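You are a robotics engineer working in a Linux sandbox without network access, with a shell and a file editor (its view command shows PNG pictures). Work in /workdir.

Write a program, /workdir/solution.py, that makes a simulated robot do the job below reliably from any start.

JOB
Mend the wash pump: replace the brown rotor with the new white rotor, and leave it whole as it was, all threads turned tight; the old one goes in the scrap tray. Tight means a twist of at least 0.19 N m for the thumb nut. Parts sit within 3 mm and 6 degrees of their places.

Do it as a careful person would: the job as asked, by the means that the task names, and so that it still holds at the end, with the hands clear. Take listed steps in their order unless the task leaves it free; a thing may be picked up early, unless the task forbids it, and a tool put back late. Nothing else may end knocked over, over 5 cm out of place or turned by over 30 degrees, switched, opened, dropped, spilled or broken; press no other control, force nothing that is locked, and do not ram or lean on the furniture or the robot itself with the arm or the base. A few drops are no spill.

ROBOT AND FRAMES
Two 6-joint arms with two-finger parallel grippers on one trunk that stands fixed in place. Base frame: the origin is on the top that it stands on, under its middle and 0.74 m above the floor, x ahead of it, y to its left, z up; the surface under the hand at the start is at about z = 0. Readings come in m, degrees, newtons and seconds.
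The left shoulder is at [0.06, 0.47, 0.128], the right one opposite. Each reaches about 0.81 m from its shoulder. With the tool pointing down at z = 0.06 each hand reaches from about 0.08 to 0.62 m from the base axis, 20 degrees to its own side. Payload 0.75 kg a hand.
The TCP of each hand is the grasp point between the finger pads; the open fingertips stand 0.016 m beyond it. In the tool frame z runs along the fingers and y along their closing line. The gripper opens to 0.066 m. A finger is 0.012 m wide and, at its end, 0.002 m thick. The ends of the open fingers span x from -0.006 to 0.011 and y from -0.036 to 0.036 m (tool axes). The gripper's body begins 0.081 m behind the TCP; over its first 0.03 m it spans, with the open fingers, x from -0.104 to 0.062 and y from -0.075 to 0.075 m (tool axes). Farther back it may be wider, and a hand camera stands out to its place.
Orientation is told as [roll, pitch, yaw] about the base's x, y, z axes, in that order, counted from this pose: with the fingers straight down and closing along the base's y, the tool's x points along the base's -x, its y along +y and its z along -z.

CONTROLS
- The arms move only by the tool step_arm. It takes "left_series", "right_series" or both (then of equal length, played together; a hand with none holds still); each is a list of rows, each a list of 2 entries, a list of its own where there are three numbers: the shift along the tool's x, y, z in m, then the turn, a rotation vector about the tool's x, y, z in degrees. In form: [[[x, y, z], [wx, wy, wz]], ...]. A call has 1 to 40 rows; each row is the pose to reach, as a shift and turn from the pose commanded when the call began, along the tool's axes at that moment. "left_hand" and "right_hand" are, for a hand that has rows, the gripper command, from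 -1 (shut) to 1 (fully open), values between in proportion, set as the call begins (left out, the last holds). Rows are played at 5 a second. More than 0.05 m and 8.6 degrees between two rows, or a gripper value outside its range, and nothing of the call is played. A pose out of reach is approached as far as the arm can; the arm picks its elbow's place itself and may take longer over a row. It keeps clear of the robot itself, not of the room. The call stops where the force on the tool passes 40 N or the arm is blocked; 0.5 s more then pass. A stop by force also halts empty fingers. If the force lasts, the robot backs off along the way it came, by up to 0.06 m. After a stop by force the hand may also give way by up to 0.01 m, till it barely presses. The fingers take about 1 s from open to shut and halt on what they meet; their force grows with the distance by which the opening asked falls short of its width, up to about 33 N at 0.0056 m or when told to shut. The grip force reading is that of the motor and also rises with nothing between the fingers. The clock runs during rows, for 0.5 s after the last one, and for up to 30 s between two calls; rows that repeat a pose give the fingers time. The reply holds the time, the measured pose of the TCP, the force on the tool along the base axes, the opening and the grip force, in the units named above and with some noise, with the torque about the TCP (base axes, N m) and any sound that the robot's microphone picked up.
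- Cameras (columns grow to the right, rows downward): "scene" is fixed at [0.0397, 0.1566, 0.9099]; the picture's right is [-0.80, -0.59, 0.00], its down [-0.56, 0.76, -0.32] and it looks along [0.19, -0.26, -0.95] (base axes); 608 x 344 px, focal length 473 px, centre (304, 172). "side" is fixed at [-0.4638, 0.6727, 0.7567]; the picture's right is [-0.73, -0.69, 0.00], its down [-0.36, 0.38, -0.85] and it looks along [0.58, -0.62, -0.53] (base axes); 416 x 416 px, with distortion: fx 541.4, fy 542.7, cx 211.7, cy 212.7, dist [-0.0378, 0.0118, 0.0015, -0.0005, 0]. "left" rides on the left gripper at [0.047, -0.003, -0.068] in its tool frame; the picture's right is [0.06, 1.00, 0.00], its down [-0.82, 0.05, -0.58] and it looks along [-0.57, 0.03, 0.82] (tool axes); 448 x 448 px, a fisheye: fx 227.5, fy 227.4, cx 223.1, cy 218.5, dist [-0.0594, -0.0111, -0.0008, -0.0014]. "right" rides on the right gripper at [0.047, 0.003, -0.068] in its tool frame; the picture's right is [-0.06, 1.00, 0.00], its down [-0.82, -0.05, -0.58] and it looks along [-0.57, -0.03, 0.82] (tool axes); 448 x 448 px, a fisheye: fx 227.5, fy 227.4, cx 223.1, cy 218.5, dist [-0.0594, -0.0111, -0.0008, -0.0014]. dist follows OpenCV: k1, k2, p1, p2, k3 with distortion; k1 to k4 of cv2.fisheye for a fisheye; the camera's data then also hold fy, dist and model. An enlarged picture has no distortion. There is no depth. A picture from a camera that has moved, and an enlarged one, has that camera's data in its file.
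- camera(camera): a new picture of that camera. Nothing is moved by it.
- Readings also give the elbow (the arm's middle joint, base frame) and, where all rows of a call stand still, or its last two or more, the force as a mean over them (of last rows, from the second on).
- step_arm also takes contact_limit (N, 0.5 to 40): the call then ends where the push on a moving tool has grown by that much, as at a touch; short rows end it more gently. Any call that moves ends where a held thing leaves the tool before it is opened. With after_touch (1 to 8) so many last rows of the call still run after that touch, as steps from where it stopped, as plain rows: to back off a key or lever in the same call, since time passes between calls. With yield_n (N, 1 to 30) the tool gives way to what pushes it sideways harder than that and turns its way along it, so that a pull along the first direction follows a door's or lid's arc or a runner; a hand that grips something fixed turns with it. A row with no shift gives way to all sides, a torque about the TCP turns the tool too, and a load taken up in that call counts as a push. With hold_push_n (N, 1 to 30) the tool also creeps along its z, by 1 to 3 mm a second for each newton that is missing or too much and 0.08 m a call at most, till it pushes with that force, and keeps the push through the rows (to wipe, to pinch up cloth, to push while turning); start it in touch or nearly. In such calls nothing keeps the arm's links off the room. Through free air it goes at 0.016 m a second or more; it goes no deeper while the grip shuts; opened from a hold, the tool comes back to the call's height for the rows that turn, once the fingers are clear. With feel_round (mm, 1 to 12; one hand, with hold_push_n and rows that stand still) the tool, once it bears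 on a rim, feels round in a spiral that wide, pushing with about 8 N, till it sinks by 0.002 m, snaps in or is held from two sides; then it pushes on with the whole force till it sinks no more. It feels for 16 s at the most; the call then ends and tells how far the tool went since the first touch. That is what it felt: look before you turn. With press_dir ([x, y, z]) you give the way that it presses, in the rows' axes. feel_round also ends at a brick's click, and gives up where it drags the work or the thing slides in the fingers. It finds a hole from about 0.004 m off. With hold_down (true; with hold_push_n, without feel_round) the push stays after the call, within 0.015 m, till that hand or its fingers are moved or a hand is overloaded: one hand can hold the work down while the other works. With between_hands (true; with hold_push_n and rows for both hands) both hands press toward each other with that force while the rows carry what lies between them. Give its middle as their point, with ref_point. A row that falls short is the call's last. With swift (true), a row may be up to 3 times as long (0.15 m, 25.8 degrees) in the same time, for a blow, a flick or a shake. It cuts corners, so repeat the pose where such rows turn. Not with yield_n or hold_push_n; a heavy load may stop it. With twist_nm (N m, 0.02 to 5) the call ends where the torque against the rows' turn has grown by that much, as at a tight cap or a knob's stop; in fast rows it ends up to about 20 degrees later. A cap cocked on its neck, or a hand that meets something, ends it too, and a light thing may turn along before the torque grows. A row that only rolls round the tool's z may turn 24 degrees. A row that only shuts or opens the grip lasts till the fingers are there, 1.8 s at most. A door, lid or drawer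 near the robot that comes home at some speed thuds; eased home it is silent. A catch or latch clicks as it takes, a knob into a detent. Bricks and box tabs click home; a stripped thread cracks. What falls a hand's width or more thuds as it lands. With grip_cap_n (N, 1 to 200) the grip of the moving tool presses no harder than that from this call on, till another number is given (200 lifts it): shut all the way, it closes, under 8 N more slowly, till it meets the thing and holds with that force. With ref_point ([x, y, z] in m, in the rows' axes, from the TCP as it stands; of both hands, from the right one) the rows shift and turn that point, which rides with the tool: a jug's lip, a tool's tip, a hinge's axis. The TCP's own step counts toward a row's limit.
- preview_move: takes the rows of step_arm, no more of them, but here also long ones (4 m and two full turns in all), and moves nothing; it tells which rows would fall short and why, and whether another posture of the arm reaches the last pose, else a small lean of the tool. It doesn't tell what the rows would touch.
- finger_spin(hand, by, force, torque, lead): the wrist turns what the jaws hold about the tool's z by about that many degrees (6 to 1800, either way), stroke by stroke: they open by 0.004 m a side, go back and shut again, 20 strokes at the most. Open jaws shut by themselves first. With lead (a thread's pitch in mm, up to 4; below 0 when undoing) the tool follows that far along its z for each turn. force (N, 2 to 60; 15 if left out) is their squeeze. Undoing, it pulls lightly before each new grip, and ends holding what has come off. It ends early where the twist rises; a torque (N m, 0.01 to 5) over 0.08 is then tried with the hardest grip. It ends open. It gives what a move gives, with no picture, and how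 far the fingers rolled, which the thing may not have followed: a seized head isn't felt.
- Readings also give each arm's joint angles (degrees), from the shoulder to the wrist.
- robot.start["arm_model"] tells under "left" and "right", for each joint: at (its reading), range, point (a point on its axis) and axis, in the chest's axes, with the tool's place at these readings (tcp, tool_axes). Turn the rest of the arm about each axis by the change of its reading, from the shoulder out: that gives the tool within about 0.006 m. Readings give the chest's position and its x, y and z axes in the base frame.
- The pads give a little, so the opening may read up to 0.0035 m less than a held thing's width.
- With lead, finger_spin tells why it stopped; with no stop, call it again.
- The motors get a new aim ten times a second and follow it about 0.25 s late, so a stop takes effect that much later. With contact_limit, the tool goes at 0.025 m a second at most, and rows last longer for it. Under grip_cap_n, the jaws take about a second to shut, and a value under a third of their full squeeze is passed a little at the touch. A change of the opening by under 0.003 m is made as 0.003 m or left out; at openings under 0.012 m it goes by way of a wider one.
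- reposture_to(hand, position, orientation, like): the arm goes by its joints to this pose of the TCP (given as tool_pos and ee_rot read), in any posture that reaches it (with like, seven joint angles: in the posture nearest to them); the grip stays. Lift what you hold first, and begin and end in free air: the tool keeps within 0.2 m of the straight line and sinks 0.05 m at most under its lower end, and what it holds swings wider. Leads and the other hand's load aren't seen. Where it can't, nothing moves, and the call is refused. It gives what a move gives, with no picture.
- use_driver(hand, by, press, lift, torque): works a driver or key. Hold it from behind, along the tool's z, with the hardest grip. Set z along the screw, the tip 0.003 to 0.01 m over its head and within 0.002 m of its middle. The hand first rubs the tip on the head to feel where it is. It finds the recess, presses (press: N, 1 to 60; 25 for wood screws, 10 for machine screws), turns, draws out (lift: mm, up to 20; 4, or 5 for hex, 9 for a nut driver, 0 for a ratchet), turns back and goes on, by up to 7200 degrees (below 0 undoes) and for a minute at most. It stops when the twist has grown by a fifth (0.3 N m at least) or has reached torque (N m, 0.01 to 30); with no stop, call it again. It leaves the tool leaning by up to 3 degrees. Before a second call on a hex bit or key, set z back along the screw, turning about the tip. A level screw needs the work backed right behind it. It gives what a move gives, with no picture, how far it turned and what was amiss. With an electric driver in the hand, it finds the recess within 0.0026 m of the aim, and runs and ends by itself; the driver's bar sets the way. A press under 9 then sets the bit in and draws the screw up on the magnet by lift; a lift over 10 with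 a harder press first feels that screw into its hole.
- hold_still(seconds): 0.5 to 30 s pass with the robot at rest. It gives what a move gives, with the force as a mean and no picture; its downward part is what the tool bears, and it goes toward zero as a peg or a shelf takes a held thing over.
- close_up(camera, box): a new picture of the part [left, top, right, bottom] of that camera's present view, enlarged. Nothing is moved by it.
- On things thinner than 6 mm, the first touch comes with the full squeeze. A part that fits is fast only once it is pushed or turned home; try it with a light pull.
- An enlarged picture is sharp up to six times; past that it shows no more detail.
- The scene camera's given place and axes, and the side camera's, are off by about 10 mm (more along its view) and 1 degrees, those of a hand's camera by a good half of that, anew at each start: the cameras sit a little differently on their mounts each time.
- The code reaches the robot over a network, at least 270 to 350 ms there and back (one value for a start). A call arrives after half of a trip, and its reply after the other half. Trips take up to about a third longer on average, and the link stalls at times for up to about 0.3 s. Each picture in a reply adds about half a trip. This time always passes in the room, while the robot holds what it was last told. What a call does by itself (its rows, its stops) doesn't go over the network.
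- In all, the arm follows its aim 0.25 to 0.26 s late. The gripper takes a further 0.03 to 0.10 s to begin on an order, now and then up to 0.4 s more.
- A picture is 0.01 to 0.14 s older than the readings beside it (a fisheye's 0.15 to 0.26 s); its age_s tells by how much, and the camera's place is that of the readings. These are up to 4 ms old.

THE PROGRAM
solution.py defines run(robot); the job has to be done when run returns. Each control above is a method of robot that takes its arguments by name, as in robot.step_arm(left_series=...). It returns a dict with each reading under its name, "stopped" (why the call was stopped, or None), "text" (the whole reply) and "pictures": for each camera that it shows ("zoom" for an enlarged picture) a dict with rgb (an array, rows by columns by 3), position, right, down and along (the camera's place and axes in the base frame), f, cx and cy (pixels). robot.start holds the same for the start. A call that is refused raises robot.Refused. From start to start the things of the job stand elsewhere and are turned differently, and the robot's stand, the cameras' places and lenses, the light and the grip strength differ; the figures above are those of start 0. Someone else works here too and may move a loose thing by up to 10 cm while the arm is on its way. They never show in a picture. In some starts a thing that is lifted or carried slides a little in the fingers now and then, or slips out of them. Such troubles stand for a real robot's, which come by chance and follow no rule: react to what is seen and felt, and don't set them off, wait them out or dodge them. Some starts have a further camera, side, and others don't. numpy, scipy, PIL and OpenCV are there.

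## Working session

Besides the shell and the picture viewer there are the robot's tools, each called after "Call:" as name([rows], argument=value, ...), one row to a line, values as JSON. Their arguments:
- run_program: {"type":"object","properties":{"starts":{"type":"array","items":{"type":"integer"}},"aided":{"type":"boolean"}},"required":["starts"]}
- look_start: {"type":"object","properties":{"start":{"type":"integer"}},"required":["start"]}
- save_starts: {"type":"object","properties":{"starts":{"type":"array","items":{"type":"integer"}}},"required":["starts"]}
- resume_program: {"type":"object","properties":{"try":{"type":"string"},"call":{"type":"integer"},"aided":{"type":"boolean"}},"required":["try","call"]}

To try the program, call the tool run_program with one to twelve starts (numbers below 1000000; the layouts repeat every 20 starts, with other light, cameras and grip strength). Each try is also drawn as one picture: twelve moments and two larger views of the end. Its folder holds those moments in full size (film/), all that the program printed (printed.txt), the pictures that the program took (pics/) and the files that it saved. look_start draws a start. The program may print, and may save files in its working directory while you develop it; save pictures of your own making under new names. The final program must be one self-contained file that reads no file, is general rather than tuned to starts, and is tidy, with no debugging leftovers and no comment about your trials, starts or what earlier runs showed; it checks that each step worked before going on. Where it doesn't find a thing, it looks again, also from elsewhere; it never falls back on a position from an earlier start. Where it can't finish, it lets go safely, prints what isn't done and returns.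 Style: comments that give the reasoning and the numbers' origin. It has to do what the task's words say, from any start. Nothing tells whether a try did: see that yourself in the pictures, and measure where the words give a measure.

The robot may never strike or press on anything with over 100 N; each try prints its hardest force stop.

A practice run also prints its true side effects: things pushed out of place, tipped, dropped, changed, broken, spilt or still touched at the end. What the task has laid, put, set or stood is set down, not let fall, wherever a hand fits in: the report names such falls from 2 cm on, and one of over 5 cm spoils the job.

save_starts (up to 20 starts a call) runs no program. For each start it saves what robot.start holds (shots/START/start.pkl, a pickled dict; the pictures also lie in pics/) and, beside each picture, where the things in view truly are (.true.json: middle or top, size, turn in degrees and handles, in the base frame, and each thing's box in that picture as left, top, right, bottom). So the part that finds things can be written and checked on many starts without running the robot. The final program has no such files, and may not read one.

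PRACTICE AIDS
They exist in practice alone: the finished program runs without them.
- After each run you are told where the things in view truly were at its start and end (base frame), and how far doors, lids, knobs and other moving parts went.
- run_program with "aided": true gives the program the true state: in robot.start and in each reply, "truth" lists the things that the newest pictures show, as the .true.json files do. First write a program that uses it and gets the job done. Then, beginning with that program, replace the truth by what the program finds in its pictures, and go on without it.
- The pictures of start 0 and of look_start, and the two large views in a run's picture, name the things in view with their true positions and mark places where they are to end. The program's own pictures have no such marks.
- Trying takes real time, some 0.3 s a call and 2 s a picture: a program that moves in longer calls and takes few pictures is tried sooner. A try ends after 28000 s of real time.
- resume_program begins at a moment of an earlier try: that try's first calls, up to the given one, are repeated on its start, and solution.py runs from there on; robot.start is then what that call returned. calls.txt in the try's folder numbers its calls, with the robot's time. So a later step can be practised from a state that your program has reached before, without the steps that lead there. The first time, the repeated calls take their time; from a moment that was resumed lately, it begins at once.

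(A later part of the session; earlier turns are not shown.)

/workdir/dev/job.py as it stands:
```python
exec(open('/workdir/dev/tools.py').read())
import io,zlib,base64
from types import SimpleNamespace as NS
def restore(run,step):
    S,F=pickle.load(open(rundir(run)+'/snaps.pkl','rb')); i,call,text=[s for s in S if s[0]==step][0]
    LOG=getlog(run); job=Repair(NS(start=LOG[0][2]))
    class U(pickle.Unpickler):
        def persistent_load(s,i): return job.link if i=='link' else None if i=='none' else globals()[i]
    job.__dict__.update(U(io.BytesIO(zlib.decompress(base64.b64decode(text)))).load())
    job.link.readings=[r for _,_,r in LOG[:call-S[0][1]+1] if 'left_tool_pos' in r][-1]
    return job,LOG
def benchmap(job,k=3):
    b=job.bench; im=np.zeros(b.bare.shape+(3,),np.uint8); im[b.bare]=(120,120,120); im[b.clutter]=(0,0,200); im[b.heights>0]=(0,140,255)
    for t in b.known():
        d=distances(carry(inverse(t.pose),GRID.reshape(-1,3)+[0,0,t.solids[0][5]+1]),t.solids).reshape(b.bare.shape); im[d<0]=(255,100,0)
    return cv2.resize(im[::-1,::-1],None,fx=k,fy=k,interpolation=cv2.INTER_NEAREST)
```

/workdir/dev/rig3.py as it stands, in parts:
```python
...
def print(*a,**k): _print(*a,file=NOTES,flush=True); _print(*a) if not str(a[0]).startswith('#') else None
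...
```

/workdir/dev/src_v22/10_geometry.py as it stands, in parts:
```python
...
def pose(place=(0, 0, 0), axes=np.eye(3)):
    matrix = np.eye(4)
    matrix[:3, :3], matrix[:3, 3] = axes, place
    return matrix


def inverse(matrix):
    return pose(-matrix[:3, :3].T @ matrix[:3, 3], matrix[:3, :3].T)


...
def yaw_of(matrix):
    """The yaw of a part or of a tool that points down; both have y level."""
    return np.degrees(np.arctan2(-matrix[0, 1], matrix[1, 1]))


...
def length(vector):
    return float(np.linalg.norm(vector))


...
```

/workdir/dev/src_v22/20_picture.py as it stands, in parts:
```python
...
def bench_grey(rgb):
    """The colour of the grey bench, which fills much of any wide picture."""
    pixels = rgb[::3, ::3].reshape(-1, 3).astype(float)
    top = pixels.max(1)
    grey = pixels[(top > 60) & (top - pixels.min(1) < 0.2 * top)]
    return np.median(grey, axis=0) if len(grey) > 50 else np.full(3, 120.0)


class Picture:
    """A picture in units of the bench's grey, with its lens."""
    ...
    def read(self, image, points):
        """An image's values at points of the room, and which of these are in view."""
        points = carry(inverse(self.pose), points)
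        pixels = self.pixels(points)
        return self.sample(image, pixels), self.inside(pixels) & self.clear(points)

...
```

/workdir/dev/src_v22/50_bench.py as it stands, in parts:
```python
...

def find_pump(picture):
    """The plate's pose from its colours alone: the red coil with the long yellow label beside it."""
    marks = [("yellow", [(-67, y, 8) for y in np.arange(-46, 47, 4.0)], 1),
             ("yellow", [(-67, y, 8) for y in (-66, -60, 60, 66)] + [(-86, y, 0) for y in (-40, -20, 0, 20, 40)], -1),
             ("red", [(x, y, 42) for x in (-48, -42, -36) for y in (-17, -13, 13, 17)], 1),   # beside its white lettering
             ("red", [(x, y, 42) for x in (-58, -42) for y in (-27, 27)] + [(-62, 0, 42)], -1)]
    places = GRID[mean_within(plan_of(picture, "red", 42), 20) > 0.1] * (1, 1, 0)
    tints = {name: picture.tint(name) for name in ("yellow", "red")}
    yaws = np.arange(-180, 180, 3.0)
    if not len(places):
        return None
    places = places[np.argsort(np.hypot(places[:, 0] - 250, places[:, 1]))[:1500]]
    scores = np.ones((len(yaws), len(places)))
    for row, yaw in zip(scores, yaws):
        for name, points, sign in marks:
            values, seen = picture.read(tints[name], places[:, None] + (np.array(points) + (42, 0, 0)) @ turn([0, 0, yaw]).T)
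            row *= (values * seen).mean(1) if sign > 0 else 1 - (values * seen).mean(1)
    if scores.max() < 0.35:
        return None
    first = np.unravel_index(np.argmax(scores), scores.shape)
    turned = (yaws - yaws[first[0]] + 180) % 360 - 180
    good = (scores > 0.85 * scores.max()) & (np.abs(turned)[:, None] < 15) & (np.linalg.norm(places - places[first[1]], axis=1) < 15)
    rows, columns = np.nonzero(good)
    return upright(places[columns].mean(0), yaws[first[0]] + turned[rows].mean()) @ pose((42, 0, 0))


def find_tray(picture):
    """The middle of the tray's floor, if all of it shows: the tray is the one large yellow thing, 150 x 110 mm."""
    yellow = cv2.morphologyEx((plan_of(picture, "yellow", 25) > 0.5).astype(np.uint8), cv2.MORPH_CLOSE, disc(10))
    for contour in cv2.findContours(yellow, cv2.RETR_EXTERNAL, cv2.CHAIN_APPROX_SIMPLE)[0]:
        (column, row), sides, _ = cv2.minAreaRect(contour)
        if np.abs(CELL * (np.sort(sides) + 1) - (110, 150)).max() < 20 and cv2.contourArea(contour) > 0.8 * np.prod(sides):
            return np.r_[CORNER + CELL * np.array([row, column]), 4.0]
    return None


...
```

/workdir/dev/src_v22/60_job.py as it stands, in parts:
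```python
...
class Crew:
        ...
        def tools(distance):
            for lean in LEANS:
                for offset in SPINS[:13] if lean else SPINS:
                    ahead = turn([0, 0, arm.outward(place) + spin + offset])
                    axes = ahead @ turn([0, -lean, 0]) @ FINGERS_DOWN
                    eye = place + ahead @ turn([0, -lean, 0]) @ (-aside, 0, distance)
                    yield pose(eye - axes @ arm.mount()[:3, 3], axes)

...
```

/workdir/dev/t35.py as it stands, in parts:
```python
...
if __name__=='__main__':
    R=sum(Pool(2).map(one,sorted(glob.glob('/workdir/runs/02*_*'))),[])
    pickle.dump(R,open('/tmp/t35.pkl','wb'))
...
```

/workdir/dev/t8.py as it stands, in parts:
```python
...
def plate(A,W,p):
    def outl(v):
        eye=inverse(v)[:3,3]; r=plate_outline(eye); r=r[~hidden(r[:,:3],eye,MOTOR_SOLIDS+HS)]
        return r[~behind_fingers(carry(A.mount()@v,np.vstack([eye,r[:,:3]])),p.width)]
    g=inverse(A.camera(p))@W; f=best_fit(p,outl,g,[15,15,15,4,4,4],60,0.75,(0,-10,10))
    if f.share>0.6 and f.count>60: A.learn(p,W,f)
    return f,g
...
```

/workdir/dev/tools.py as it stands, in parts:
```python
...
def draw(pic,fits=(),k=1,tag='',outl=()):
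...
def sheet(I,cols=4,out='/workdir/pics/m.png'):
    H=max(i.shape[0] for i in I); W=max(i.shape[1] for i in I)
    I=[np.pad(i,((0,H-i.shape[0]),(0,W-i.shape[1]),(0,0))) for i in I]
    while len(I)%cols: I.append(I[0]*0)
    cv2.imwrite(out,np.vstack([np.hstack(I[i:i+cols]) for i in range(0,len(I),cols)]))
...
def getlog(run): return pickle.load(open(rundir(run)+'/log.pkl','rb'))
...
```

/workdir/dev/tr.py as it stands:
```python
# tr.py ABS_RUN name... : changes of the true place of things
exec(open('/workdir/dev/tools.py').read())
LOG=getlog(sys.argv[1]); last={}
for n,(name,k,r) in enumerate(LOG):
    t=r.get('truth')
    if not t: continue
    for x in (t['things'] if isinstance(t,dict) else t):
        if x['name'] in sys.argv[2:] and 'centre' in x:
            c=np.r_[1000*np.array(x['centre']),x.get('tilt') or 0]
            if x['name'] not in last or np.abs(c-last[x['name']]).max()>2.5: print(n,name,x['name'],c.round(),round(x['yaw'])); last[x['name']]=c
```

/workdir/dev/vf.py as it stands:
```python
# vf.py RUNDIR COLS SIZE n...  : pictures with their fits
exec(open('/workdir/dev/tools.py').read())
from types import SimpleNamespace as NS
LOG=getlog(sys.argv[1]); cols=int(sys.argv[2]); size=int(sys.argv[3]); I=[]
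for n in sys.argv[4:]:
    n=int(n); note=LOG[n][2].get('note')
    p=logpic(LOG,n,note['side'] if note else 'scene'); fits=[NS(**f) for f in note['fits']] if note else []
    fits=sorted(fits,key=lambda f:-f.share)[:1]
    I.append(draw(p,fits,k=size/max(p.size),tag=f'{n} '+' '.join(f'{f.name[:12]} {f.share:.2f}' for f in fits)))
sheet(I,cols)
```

```bash
cd /workdir && python dev/vf.py /workdir/runs/022_start90 4 448 378 380 382 401 && cp pics/m.png pics/m1.png && python - <<'E'
exec(open('/workdir/dev/tools.py').read())
L=getlog('/workdir/runs/022_start99')
print([(n,l[0][0:3],(l[2].get('note') or {}).get('side','s')[0]) for n,l in enumerate(L) if l[0] in('camera','close_up') and 273<n<293])
E
```

```text
[(278, 'clo', 'r'), (279, 'clo', 'r'), (280, 'clo', 'r'), (283, 'cam', 'r'), (284, 'cam', 'r'), (287, 'cam', 'r'), (288, 'clo', 'r'), (290, 'clo', 'r')]
```

```bash
cd /workdir && python dev/vf.py /workdir/runs/022_start99 4 448 280 287 288 290 && python -c "
import cv2,numpy as np
cv2.imwrite('pics/m.png',np.vstack([cv2.imread('pics/m1.png'),cv2.imread('pics/m.png')]))"
```

```text
(no output)
```

View /workdir/pics/m.png

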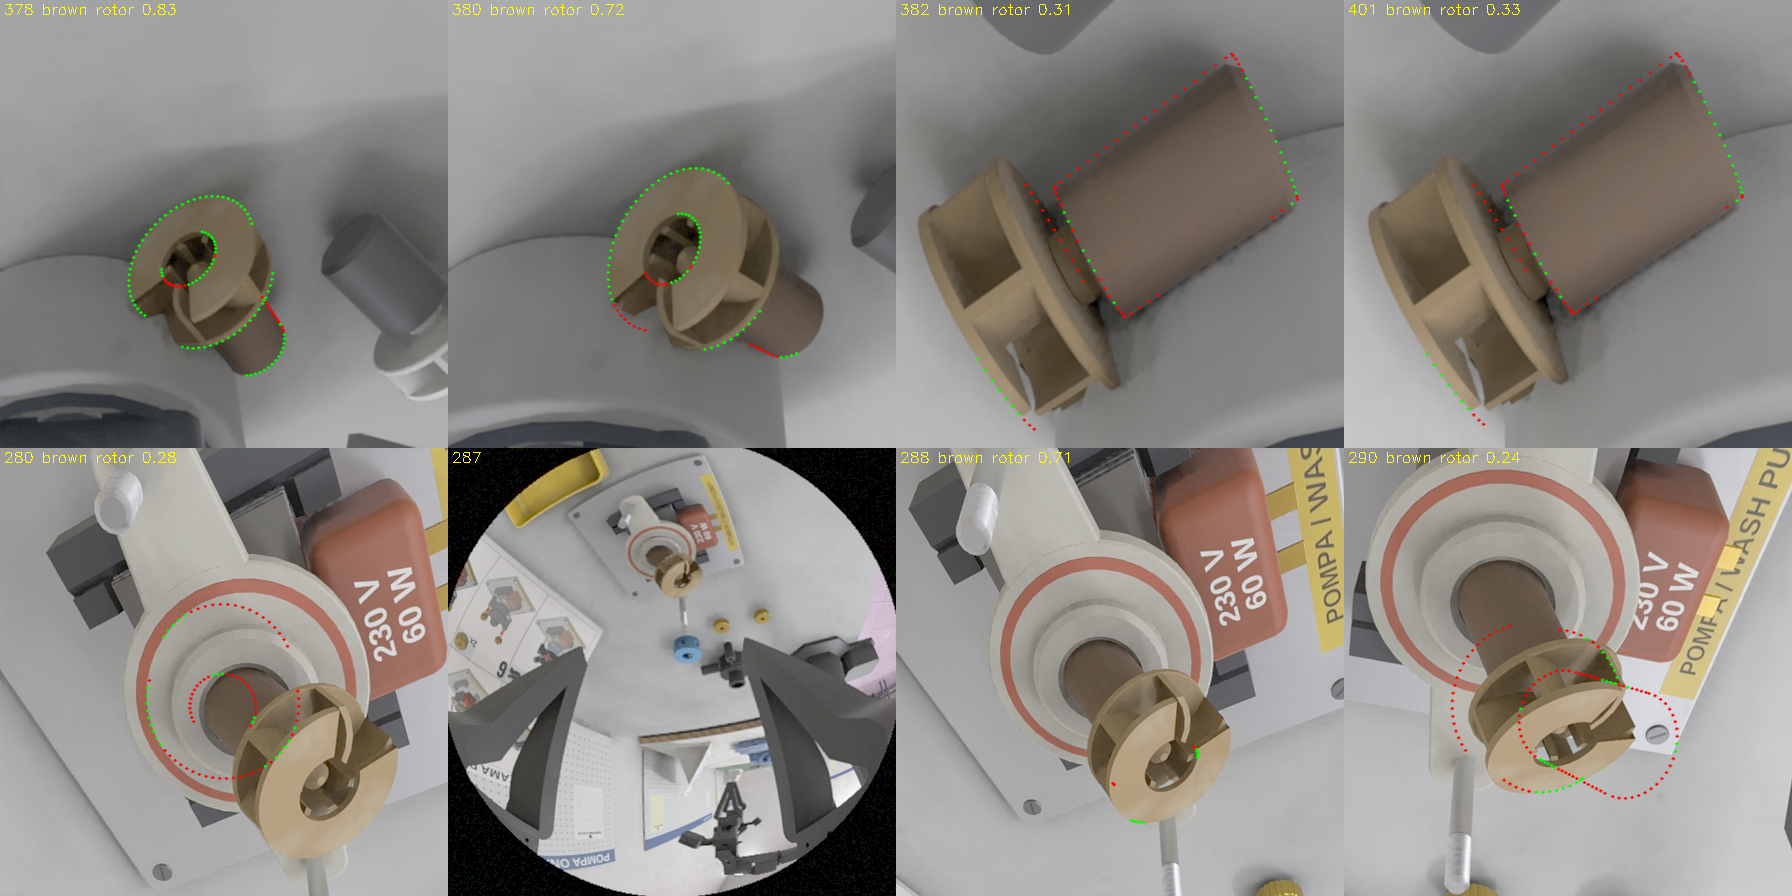

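```bash
cd /workdir && sed -n '/STEP 8/,/STEP 9/p' runs/022_start86/notes.txt | cut -c1-200; python dev/tr.py /workdir/runs/022_start86 "brown rotor" "scrap tray" | tail -22; python - <<'E'
exec(open('/workdir/dev/job.py').read())
for s in (3,8,9):
    job,LOG=restore('/workdir/runs/022_start86',s); print(s,job.tray,job.old_rotor.middle,job.plate.pose[:3,3],job.right.errors[8:11])
E
```

```text
#281 t=753 STEP 8 put the brown rotor in the scrap tray
#281 t=753 find brown rotor
#298 t=802 lift right brown rotor
#306 INJECT brown rotor carry [203.09  -6.82 144.17] 0.0
injected slip brown rotorcarry; trying again
#306 t=818 back_off right
#307 t=821 find brown rotor
#307 t=821 identify right brown rotor  
#316 t=837 identify right brown rotor 
#322 identify brown rotor [167.9  -80.01  13.98] | t91 y102 z14 0.67/0.76 c0.69/0.75 78
#331 t=872 plan_righting right brown rotor
#339 t=900 lift right brown rotor
#341 t=903 park right
#350 t=932 find brown rotor
#353 t=935 identify right brown rotor 
#358 identify brown rotor [ 244.34 -156.83   38.16] | t1 y0 z0 0.91/0.79 c0.84/0.94 145 | t29 y-0 z2 0.61/0.39 c0.94/0.97 -5
#371 t=986 lift right brown rotor
#373 t=989 scrap right
#384 t=1017 find brown rotor
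#391 t=1027 STEP 9 put in the white rotor
0 start brown rotor [220.  30.  55.   0.] -90
0 start scrap tray [ 340. -218.   15.    0.] -90
299 step_arm brown rotor [220.  29.  62.   0.] -90
300 step_arm brown rotor [220.  29. 103.   0.] -90
302 step_arm brown rotor [220.  29. 152.   0.] -90
303 step_arm brown rotor [213.   6. 144.   1.] -90
304 step_arm brown rotor [172. -50.  17.  91.] -173
340 step_arm brown rotor [173. -52.  39.  91.] -173
342 step_arm brown rotor [ 250. -148.   64.   15.] -71
344 step_arm brown rotor [ 250. -147.   42.   15.] -71
345 step_arm brown rotor [ 250. -149.   33.   15.] -71
346 step_arm brown rotor [ 252. -148.   24.   14.] -71
347 step_arm brown rotor [ 246. -145.   23.    0.] -72
372 step_arm brown rotor [ 246. -144.   46.    0.] -72
375 step_arm brown rotor [ 293. -430.  208.    1.] -126
376 step_arm brown rotor [ 298. -478.  207.    1.] -135
378 step_arm brown rotor [ 343. -178.   67.    1.] -86
380 step_arm brown rotor [ 343. -178.   44.    1.] -86
381 step_arm brown rotor [ 341. -178.   36.    0.] -86
382 step_arm brown rotor [ 342. -178.   27.    0.] -86
3 [ 342. -186.    4.] [208.61  16.53  55.  ] [208.61  16.53   0.  ] [ 18.02 -19.73  -0.11]
8 [ 342. -186.    4.] [208.61  16.53  55.  ] [208.61  16.53   0.  ] [ 18.02 -19.73  -0.11]
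9 [ 343.54 -225.69    4.  ] [ 341.91 -183.96   27.34] [208.61  16.53   0.  ] [ 17.73 -20.03  -0.12]
```

```bash
cd /workdir && cat dev/t33.py; python - <<'E'
exec(open('/workdir/dev/job.py').read())
job,LOG=restore('/workdir/runs/022_start86',3); I=[]
print(job.plate.pose)
for n,(name,k,r) in enumerate(LOG):
    if name=='camera' and (n<45 or 372<n<392):
        note=r.get('note'); d=list(r['pictures'].values())[0]
        p=Picture(d,note['grey'] if note else bench_grey(d['rgb']))
        if note: p.pose=note['camera']; p.hand=(note['mount'],note['width'])
        t=find_tray(p); print(n,k,t,p.pose[:3,3])
        if t is not None: I.append(draw(p,tag=n,outl=[(inverse(p.pose),[t+(x,y,26) for x in(-55,0,55) for y in(-75,0,75)])]))
sheet(I,3)
for x in LOG[0][2]['truth']['things'] if isinstance(LOG[0][2]['truth'],dict) else LOG[0][2]['truth']: print(x['name'],x.get('centre'),x.get('yaw'))
E
```

```text
# accuracy of find_tray in every wide picture, against the truth (both relative to the pump)
exec(open('/workdir/dev/t27.py').read())
from multiprocessing import Pool
cv2.setNumThreads(1)
def one(d):
    LOG=getlog(d); job,_=restore(d,4); T={}; out=[]
    for n,(name,k,r) in enumerate(LOG):
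        t=r.get('truth')
        for x in ((t['things'] if isinstance(t,dict) else t) if t else []):
            if 'centre' in x: T[x['name']]=1000*np.array(x['centre'])
        if n==0: P0=T.get('pump motor')
        if name!='camera' or 'scrap tray' not in T: continue
        note=r.get('note'); data=list(r['pictures'].values())[0]
        if note: p=Picture(data,note['grey']); p.pose=note['camera']; p.hand=(note['mount'],note['width'])
        else: p=Picture(data,bench_grey(data['rgb']))
        if note and n<20: continue
        f=find_tray(p)
        if f is not None:
            e=(carry(inverse(job.plate.pose),f)-(T['scrap tray']-T['pump motor']-(14,0,0)))[:2]
            out.append((d[-11:],n,note['side'] if note else 'scene',p.pose[:3,3].round(),round(length((f-p.pose[:3,3])[:2])/p.pose[2,3],2),e.round()))
    return out
if __name__=='__main__':
    D=[d for d in sorted(glob.glob('/workdir/runs/02[01]_*')) if os.path.exists(d+'/log.pkl')]
    R=[x for o in Pool(2).imap(one,D) for x in o]
    for x in R:
        if length(x[-1])>16: print(*x)
    for s in('scene','left','right'):
        E=np.array([length(x[-1]) for x in R if x[2]==s]); print(s,len(E),np.percentile(E,[50,90,99,100]))
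[[  1.    -0.05   0.   208.61]
 [  0.05   1.     0.    16.53]
 [  0.     0.     1.     0.  ]
 [  0.     0.     0.     1.  ]]
3 {'camera': 'scene'} [ 342. -186.    4.] [ 528.   -34.9 1305.5]
5 {'camera': 'left'} None [248.8 203.2 329.2]
6 {'camera': 'left'} None [248.8 203.1 329.3]
11 {'camera': 'left'} None [196.16  53.55 291.1 ]
13 {'camera': 'left'} None [183.58  35.35 289.14]
16 {'camera': 'left'} None [163.77 118.   233.05]
19 {'camera': 'left'} None [194.65  17.77 239.96]
22 {'camera': 'left'} None [218.1   25.31 240.81]
24 {'camera': 'left'} None [423.15 218.29 203.11]
30 {'camera': 'left'} None [381.65 239.08 203.24]
37 {'camera': 'right'} None [186.9  -16.05 289.7 ]
39 {'camera': 'right'} None [183.59 -33.18 287.97]
42 {'camera': 'right'} None [179.18 -87.5  226.44]
374 {'camera': 'right'} None [ 220.66 -194.63  143.8 ]
377 {'camera': 'scene'} [ 342. -186.    4.] [ 528.   -34.9 1305.5]
388 {'camera': 'right'} [ 343.06 -225.16    4.  ] [ 316.05 -210.14  201.19]
390 {'camera': 'right'} [ 344. -226.    4.] [ 339.01 -184.24  333.36]
391 {'camera': 'right'} [ 343.54 -225.69    4.  ] [ 339.11 -184.13  333.46]
pump motor [0.206, 0.03, 0.055] -90.0
white rotor [0.332, -0.035, 0.023] -126.0
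diffuser ring [0.22, 0.03, 0.071] -90.0
pump housing [0.236, 0.03, 0.086] -90.0
thumb nut [0.22, 0.082, 0.097] -90.0
thumb nut [0.22, -0.022, 0.097] -90.0
brown rotor [0.22, 0.03, 0.055] -90.0
scrap None -90.0
leaflet [0.523, 0.112, 0.133] -81.0
scrap tray [0.34, -0.218, 0.015] -90.0
```

View /workdir/pics/m.png

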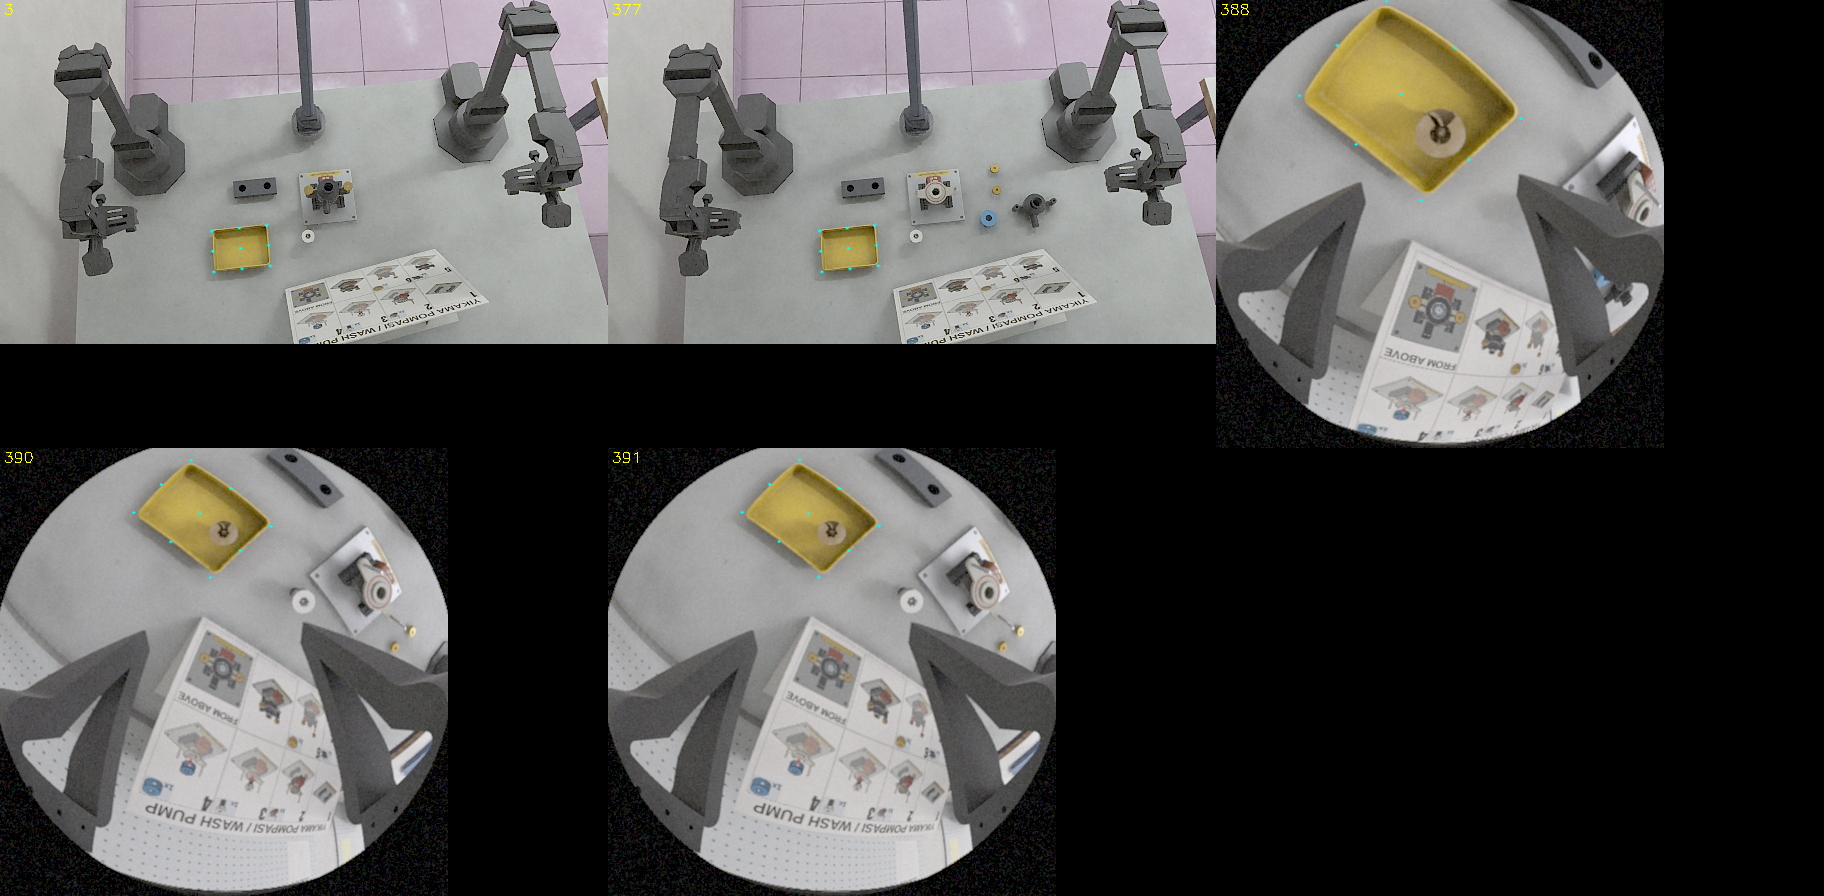

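```bash
cd /workdir && cat > dev/t39.py <<'E'
exec(open('/workdir/dev/tools.py').read())
import inspect
src=open('/workdir/src/50_bench.py').read(); src=src[src.index('def find_pump'):src.index('def find_tray')].replace('if scores.max() < 0.35:','global SC; SC=scores.max()\n    if scores.max() < 0.0:'); exec(src)
from multiprocessing import Pool
cv2.setNumThreads(1)
def one(d):
    global SC; SC=0
    LOG=getlog(d); n=[i for i,l in enumerate(LOG) if l[0]=='camera' and l[1]['camera']=='scene']
    if not n: return None
    data=LOG[n[0]][2]['pictures']['scene']; p=Picture(data,bench_grey(data['rgb'])); P=find_pump(p)
    t=LOG[0][2]['truth']; T={x['name']:x for x in (t['things'] if isinstance(t,dict) else t)}
    c=1000*np.array(T['pump motor']['centre'])+(14,0,0) if 'pump motor' in T else np.zeros(3)
    return d[-11:],round(float(SC),2),p.pose[:3,3].round(),round(p.focal[0]/length(p.pose[:3,3]-c),2),c[:2],None if P is None else ((P[:3,3]-c)[:2].round(),round(yaw_of(P)))
if __name__=='__main__':
    D=[d for d in sorted(glob.glob('/workdir/runs/01[6-9]_*')+glob.glob('/workdir/runs/02*_*')) if os.path.exists(d+'/log.pkl')]
    for r in sorted([r for r in Pool(2).map(one,D) if r],key=lambda r:r[1]): print(*r)
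E
time OMP_NUM_THREADS=1 python dev/t39.py; ls shots | wc -l
```

```text
022_start86 0.35 [ 528.  -35. 1306.] 0.37 [220.  30.] (array([-2., 33.]), -2)
022_start96 0.55 [ 246.   -8. 1013.] 0.42 [170.  30.] (array([  1., -17.]), 0)
020_start56 0.58 [234. 147. 995.] 0.37 [170.  30.] (array([4., 1.]), -2)
018_start36 0.63 [ 305.  -48. 1005.] 0.44 [170.  30.] (array([-20.,  -6.]), 0)
020_start54 0.7 [ 460.   94. 1340.] 0.36 [270. 130.] (array([16.,  6.]), 0)
016_start18 0.72 [-257.  144. 1430.] 0.33 [170. 130.] (array([  7., -16.]), 0)
021_start69 0.77 [  16. -386.  866.] 0.48 [170. -20.] (array([20.,  7.]), 1)
017_start17 0.78 [ -90. -295. 1212.] 0.37 [270.  80.] (array([ 12., -18.]), 1)
020_start51 0.81 [ 123.    8. 1066.] 0.39 [270. 130.] (array([ -4., -25.]), -2)
021_start70 0.81 [343.  51. 987.] 0.44 [270.  30.] (array([  8., -14.]), 0)
020_start59 0.84 [ -85. -252. 1236.] 0.37 [270.  80.] (array([12.,  3.]), -2)
/016_start5 0.85 [  22.  390. 1215.] 0.39 [270.  80.] (array([ 1., 12.]), 0)
017_start13 0.85 [ -41. -251. 1234.] 0.37 [270.  80.] (array([ 7., -3.]), 1)
020_start40 0.85 [   4. -135. 1285.] 0.38 [170.  30.] (array([0., 7.]), 0)
022_start99 0.85 [ -59. -244. 1249.] 0.37 [270.  80.] (array([ -0., -13.]), 1)
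018_start24 0.86 [ -25. -212. 1247.] 0.37 [270.  80.] (array([12., -4.]), 0)
018_start33 0.86 [ -54.   -3. 1266.] 0.38 [270.  80.] (array([20., -9.]), 2)
020_start55 0.87 [260. 178. 987.] 0.43 [270.  80.] (array([-16.,  -7.]), -1)
018_start37 0.88 [  70. -166.  919.] 0.51 [270.  80.] (array([-4., 28.]), 0)
022_start93 0.88 [ -34. -215. 1244.] 0.37 [270.  80.] (array([ 8., -2.]), 1)
016_start16 0.89 [ 240.  -29. 1013.] 0.49 [170.  30.] (array([-12., -13.]), 2)
/016_start3 0.89 [ -80. -183. 1275.] 0.37 [220.  80.] (array([ -6., -15.]), 2)
017_start16 0.89 [ 240.  -29. 1013.] 0.49 [170.  30.] (array([-12., -13.]), 2)
/017_start3 0.89 [ -80. -183. 1275.] 0.37 [220.  80.] (array([ -6., -15.]), 2)
/016_start0 0.9 [ 40. 157. 910.] 0.54 [170.  30.] (array([-0., -1.]), -2)
/016_start7 0.9 [  15.  -80. 1277.] 0.38 [270.  30.] (array([ 16., -11.]), 1)
/017_start0 0.9 [ 40. 157. 910.] 0.54 [170.  30.] (array([-0., -1.]), -2)
020_start52 0.9 [-93.   7. 918.] 0.51 [220.  30.] (array([28.,  1.]), 1)
/017_start1 0.91 [ 80. -73. 977.] 0.41 [220.  30.] (array([-18.,  13.]), 1)
020_start47 0.91 [114. -73. 945.] 0.44 [270.  30.] (array([11., -4.]), 0)
016_start12 0.92 [219. -83. 965.] 0.52 [220.  30.] (array([-2., 11.]), 2)
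022_start88 0.92 [-151. -119. 1285.] 0.36 [270. 130.] (array([ 28., -19.]), -2)
016_start14 0.93 [ 88. 112. 933.] 0.4 [270. 130.] (array([-4.,  1.]), 0)
017_start15 0.93 [216. 121. 993.] 0.47 [270.  80.] (array([-2., 12.]), -1)
/017_start4 0.93 [-105. -116. 1237.] 0.38 [270.  80.] (array([ 9., -9.]), 1)
018_start22 0.93 [ -38. -118.  973.] 0.38 [170.  80.] (array([ 4., -2.]), 1)
021_start72 0.94 [ 87. 158. 930.] 0.53 [220.  30.] (array([  6., -12.]), 0)
021_start76 0.94 [174. 171. 992.] 0.5 [170.  30.] (array([-4., 22.]), 0)
018_start29 0.95 [-34. -13. 892.] 0.48 [170. -20.] (array([19., -6.]), 0)
020_start41 0.95 [ 21. -31. 961.] 0.42 [220.  30.] (array([  6., -11.]), -2)
020_start45 0.95 [ -80.  216. 1228.] 0.38 [270.  80.] (array([ 4., 26.]), -1)
021_start63 0.95 [ 70. 154. 969.] 0.44 [220.  80.] (array([-6.,  0.]), 0)
022_start98 0.95 [-127.  -78. 1115.] 0.42 [170. 130.] (array([-12.,  -4.]), 0)
/016_start9 0.96 [-99. -62. 875.] 0.48 [169. -20.] (array([ 1., -2.]), 0)
/017_start6 0.96 [ 33. -51. 982.] 0.48 [220.  30.] (array([-18., -24.]), 0)
018_start23 0.96 [ 86.  87. 981.] 0.39 [220.  80.] (array([-12.,  -8.]), -1)
018_start31 0.96 [  2. 159. 970.] 0.46 [270. 130.] (array([14.,  2.]), 1)
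020_start42 0.96 [ -6. -95. 960.] 0.4 [170.  80.] (array([16., -4.]), 0)
020_start50 0.96 [  47. -169.  940.] 0.46 [270.  30.] (array([6., 9.]), 0)
021_start61 0.96 [  80. -165.  973.] 0.5 [220.  30.] (array([-12., -15.]), 0)
022_start90 0.96 [ 98. 258. 937.] 0.51 [270.  30.] (array([-13.,  -3.]), -1)
022_start91 0.97 [152. 141. 977.] 0.38 [270. 130.] (array([-4.,  2.]), 0)
016_start19 0.98 [289. 184. 972.] 0.51 [270.  80.] (array([4., 4.]), 0)
018_start21 0.98 [ 54. -60. 982.] 0.43 [220.  30.] (array([8., 1.]), -2)
021_start67 0.98 [ 88. 111. 924.] 0.42 [270.  30.] (array([8., 0.]), 1)
022_start94 0.98 [ 97.   0. 968.] 0.45 [270. 130.] (array([-24.,  12.]), -1)
016_start10 0.99 [ 92. 133. 966.] 0.47 [270.  30.] (array([  4., -10.]), 0)
/016_start2 0.99 [-76. 160. 916.] 0.5 [170.  80.] (array([12., -2.]), -2)
017_start11 0.99 [109.  66. 991.] 0.43 [270. 130.] (array([ 8., 26.]), 0)
/017_start2 0.99 [-76. 160. 916.] 0.5 [170.  80.] (array([12., -2.]), -2)
018_start28 0.99 [  -4.  233. 1328.] 0.36 [270. 130.] (array([-8.,  2.]), 0)
021_start60 0.99 [196.  67. 940.] 0.53 [170.  30.] (array([20., -2.]), 0)
021_start74 0.99 [  6. 143. 927.] 0.44 [270. 130.] (array([ 4., -2.]), 0)
021_start75 0.99 [ 54. 281. 931.] 0.51 [270.  80.] (array([14.,  8.]), 0)
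022_start84 0.99 [ 98. 144. 935.] 0.46 [270.  80.] (array([9., 4.]), 0)
022_start97 0.99 [  93. -162.  923.] 0.51 [270.  80.] (array([-1.,  7.]), -1)
/017_start8 1.0 [106. 217. 992.] 0.48 [270. 130.] (array([-4.,  5.]), -2)
018_start20 1.0 [ 11. 136. 912.] 0.54 [170.  30.] (array([-1.,  6.]), 0)
018_start26 1.0 [ -51. -113.  954.] 0.5 [220.  30.] (array([-12.,   6.]), -1)
021_start62 1.0 [-139.   41.  912.] 0.52 [170.  80.] (array([-3.,  0.]), 0)
021_start65 1.0 [ 72. -12. 932.] 0.51 [270.  80.] (array([8., 2.]), 0)
022_start80 1.0 [-24. 120. 907.] 0.49 [170.  30.] (array([-7., -6.]), 0)
20
real	0m13.097s
user	0m17.690s
sys	0m3.196s
```

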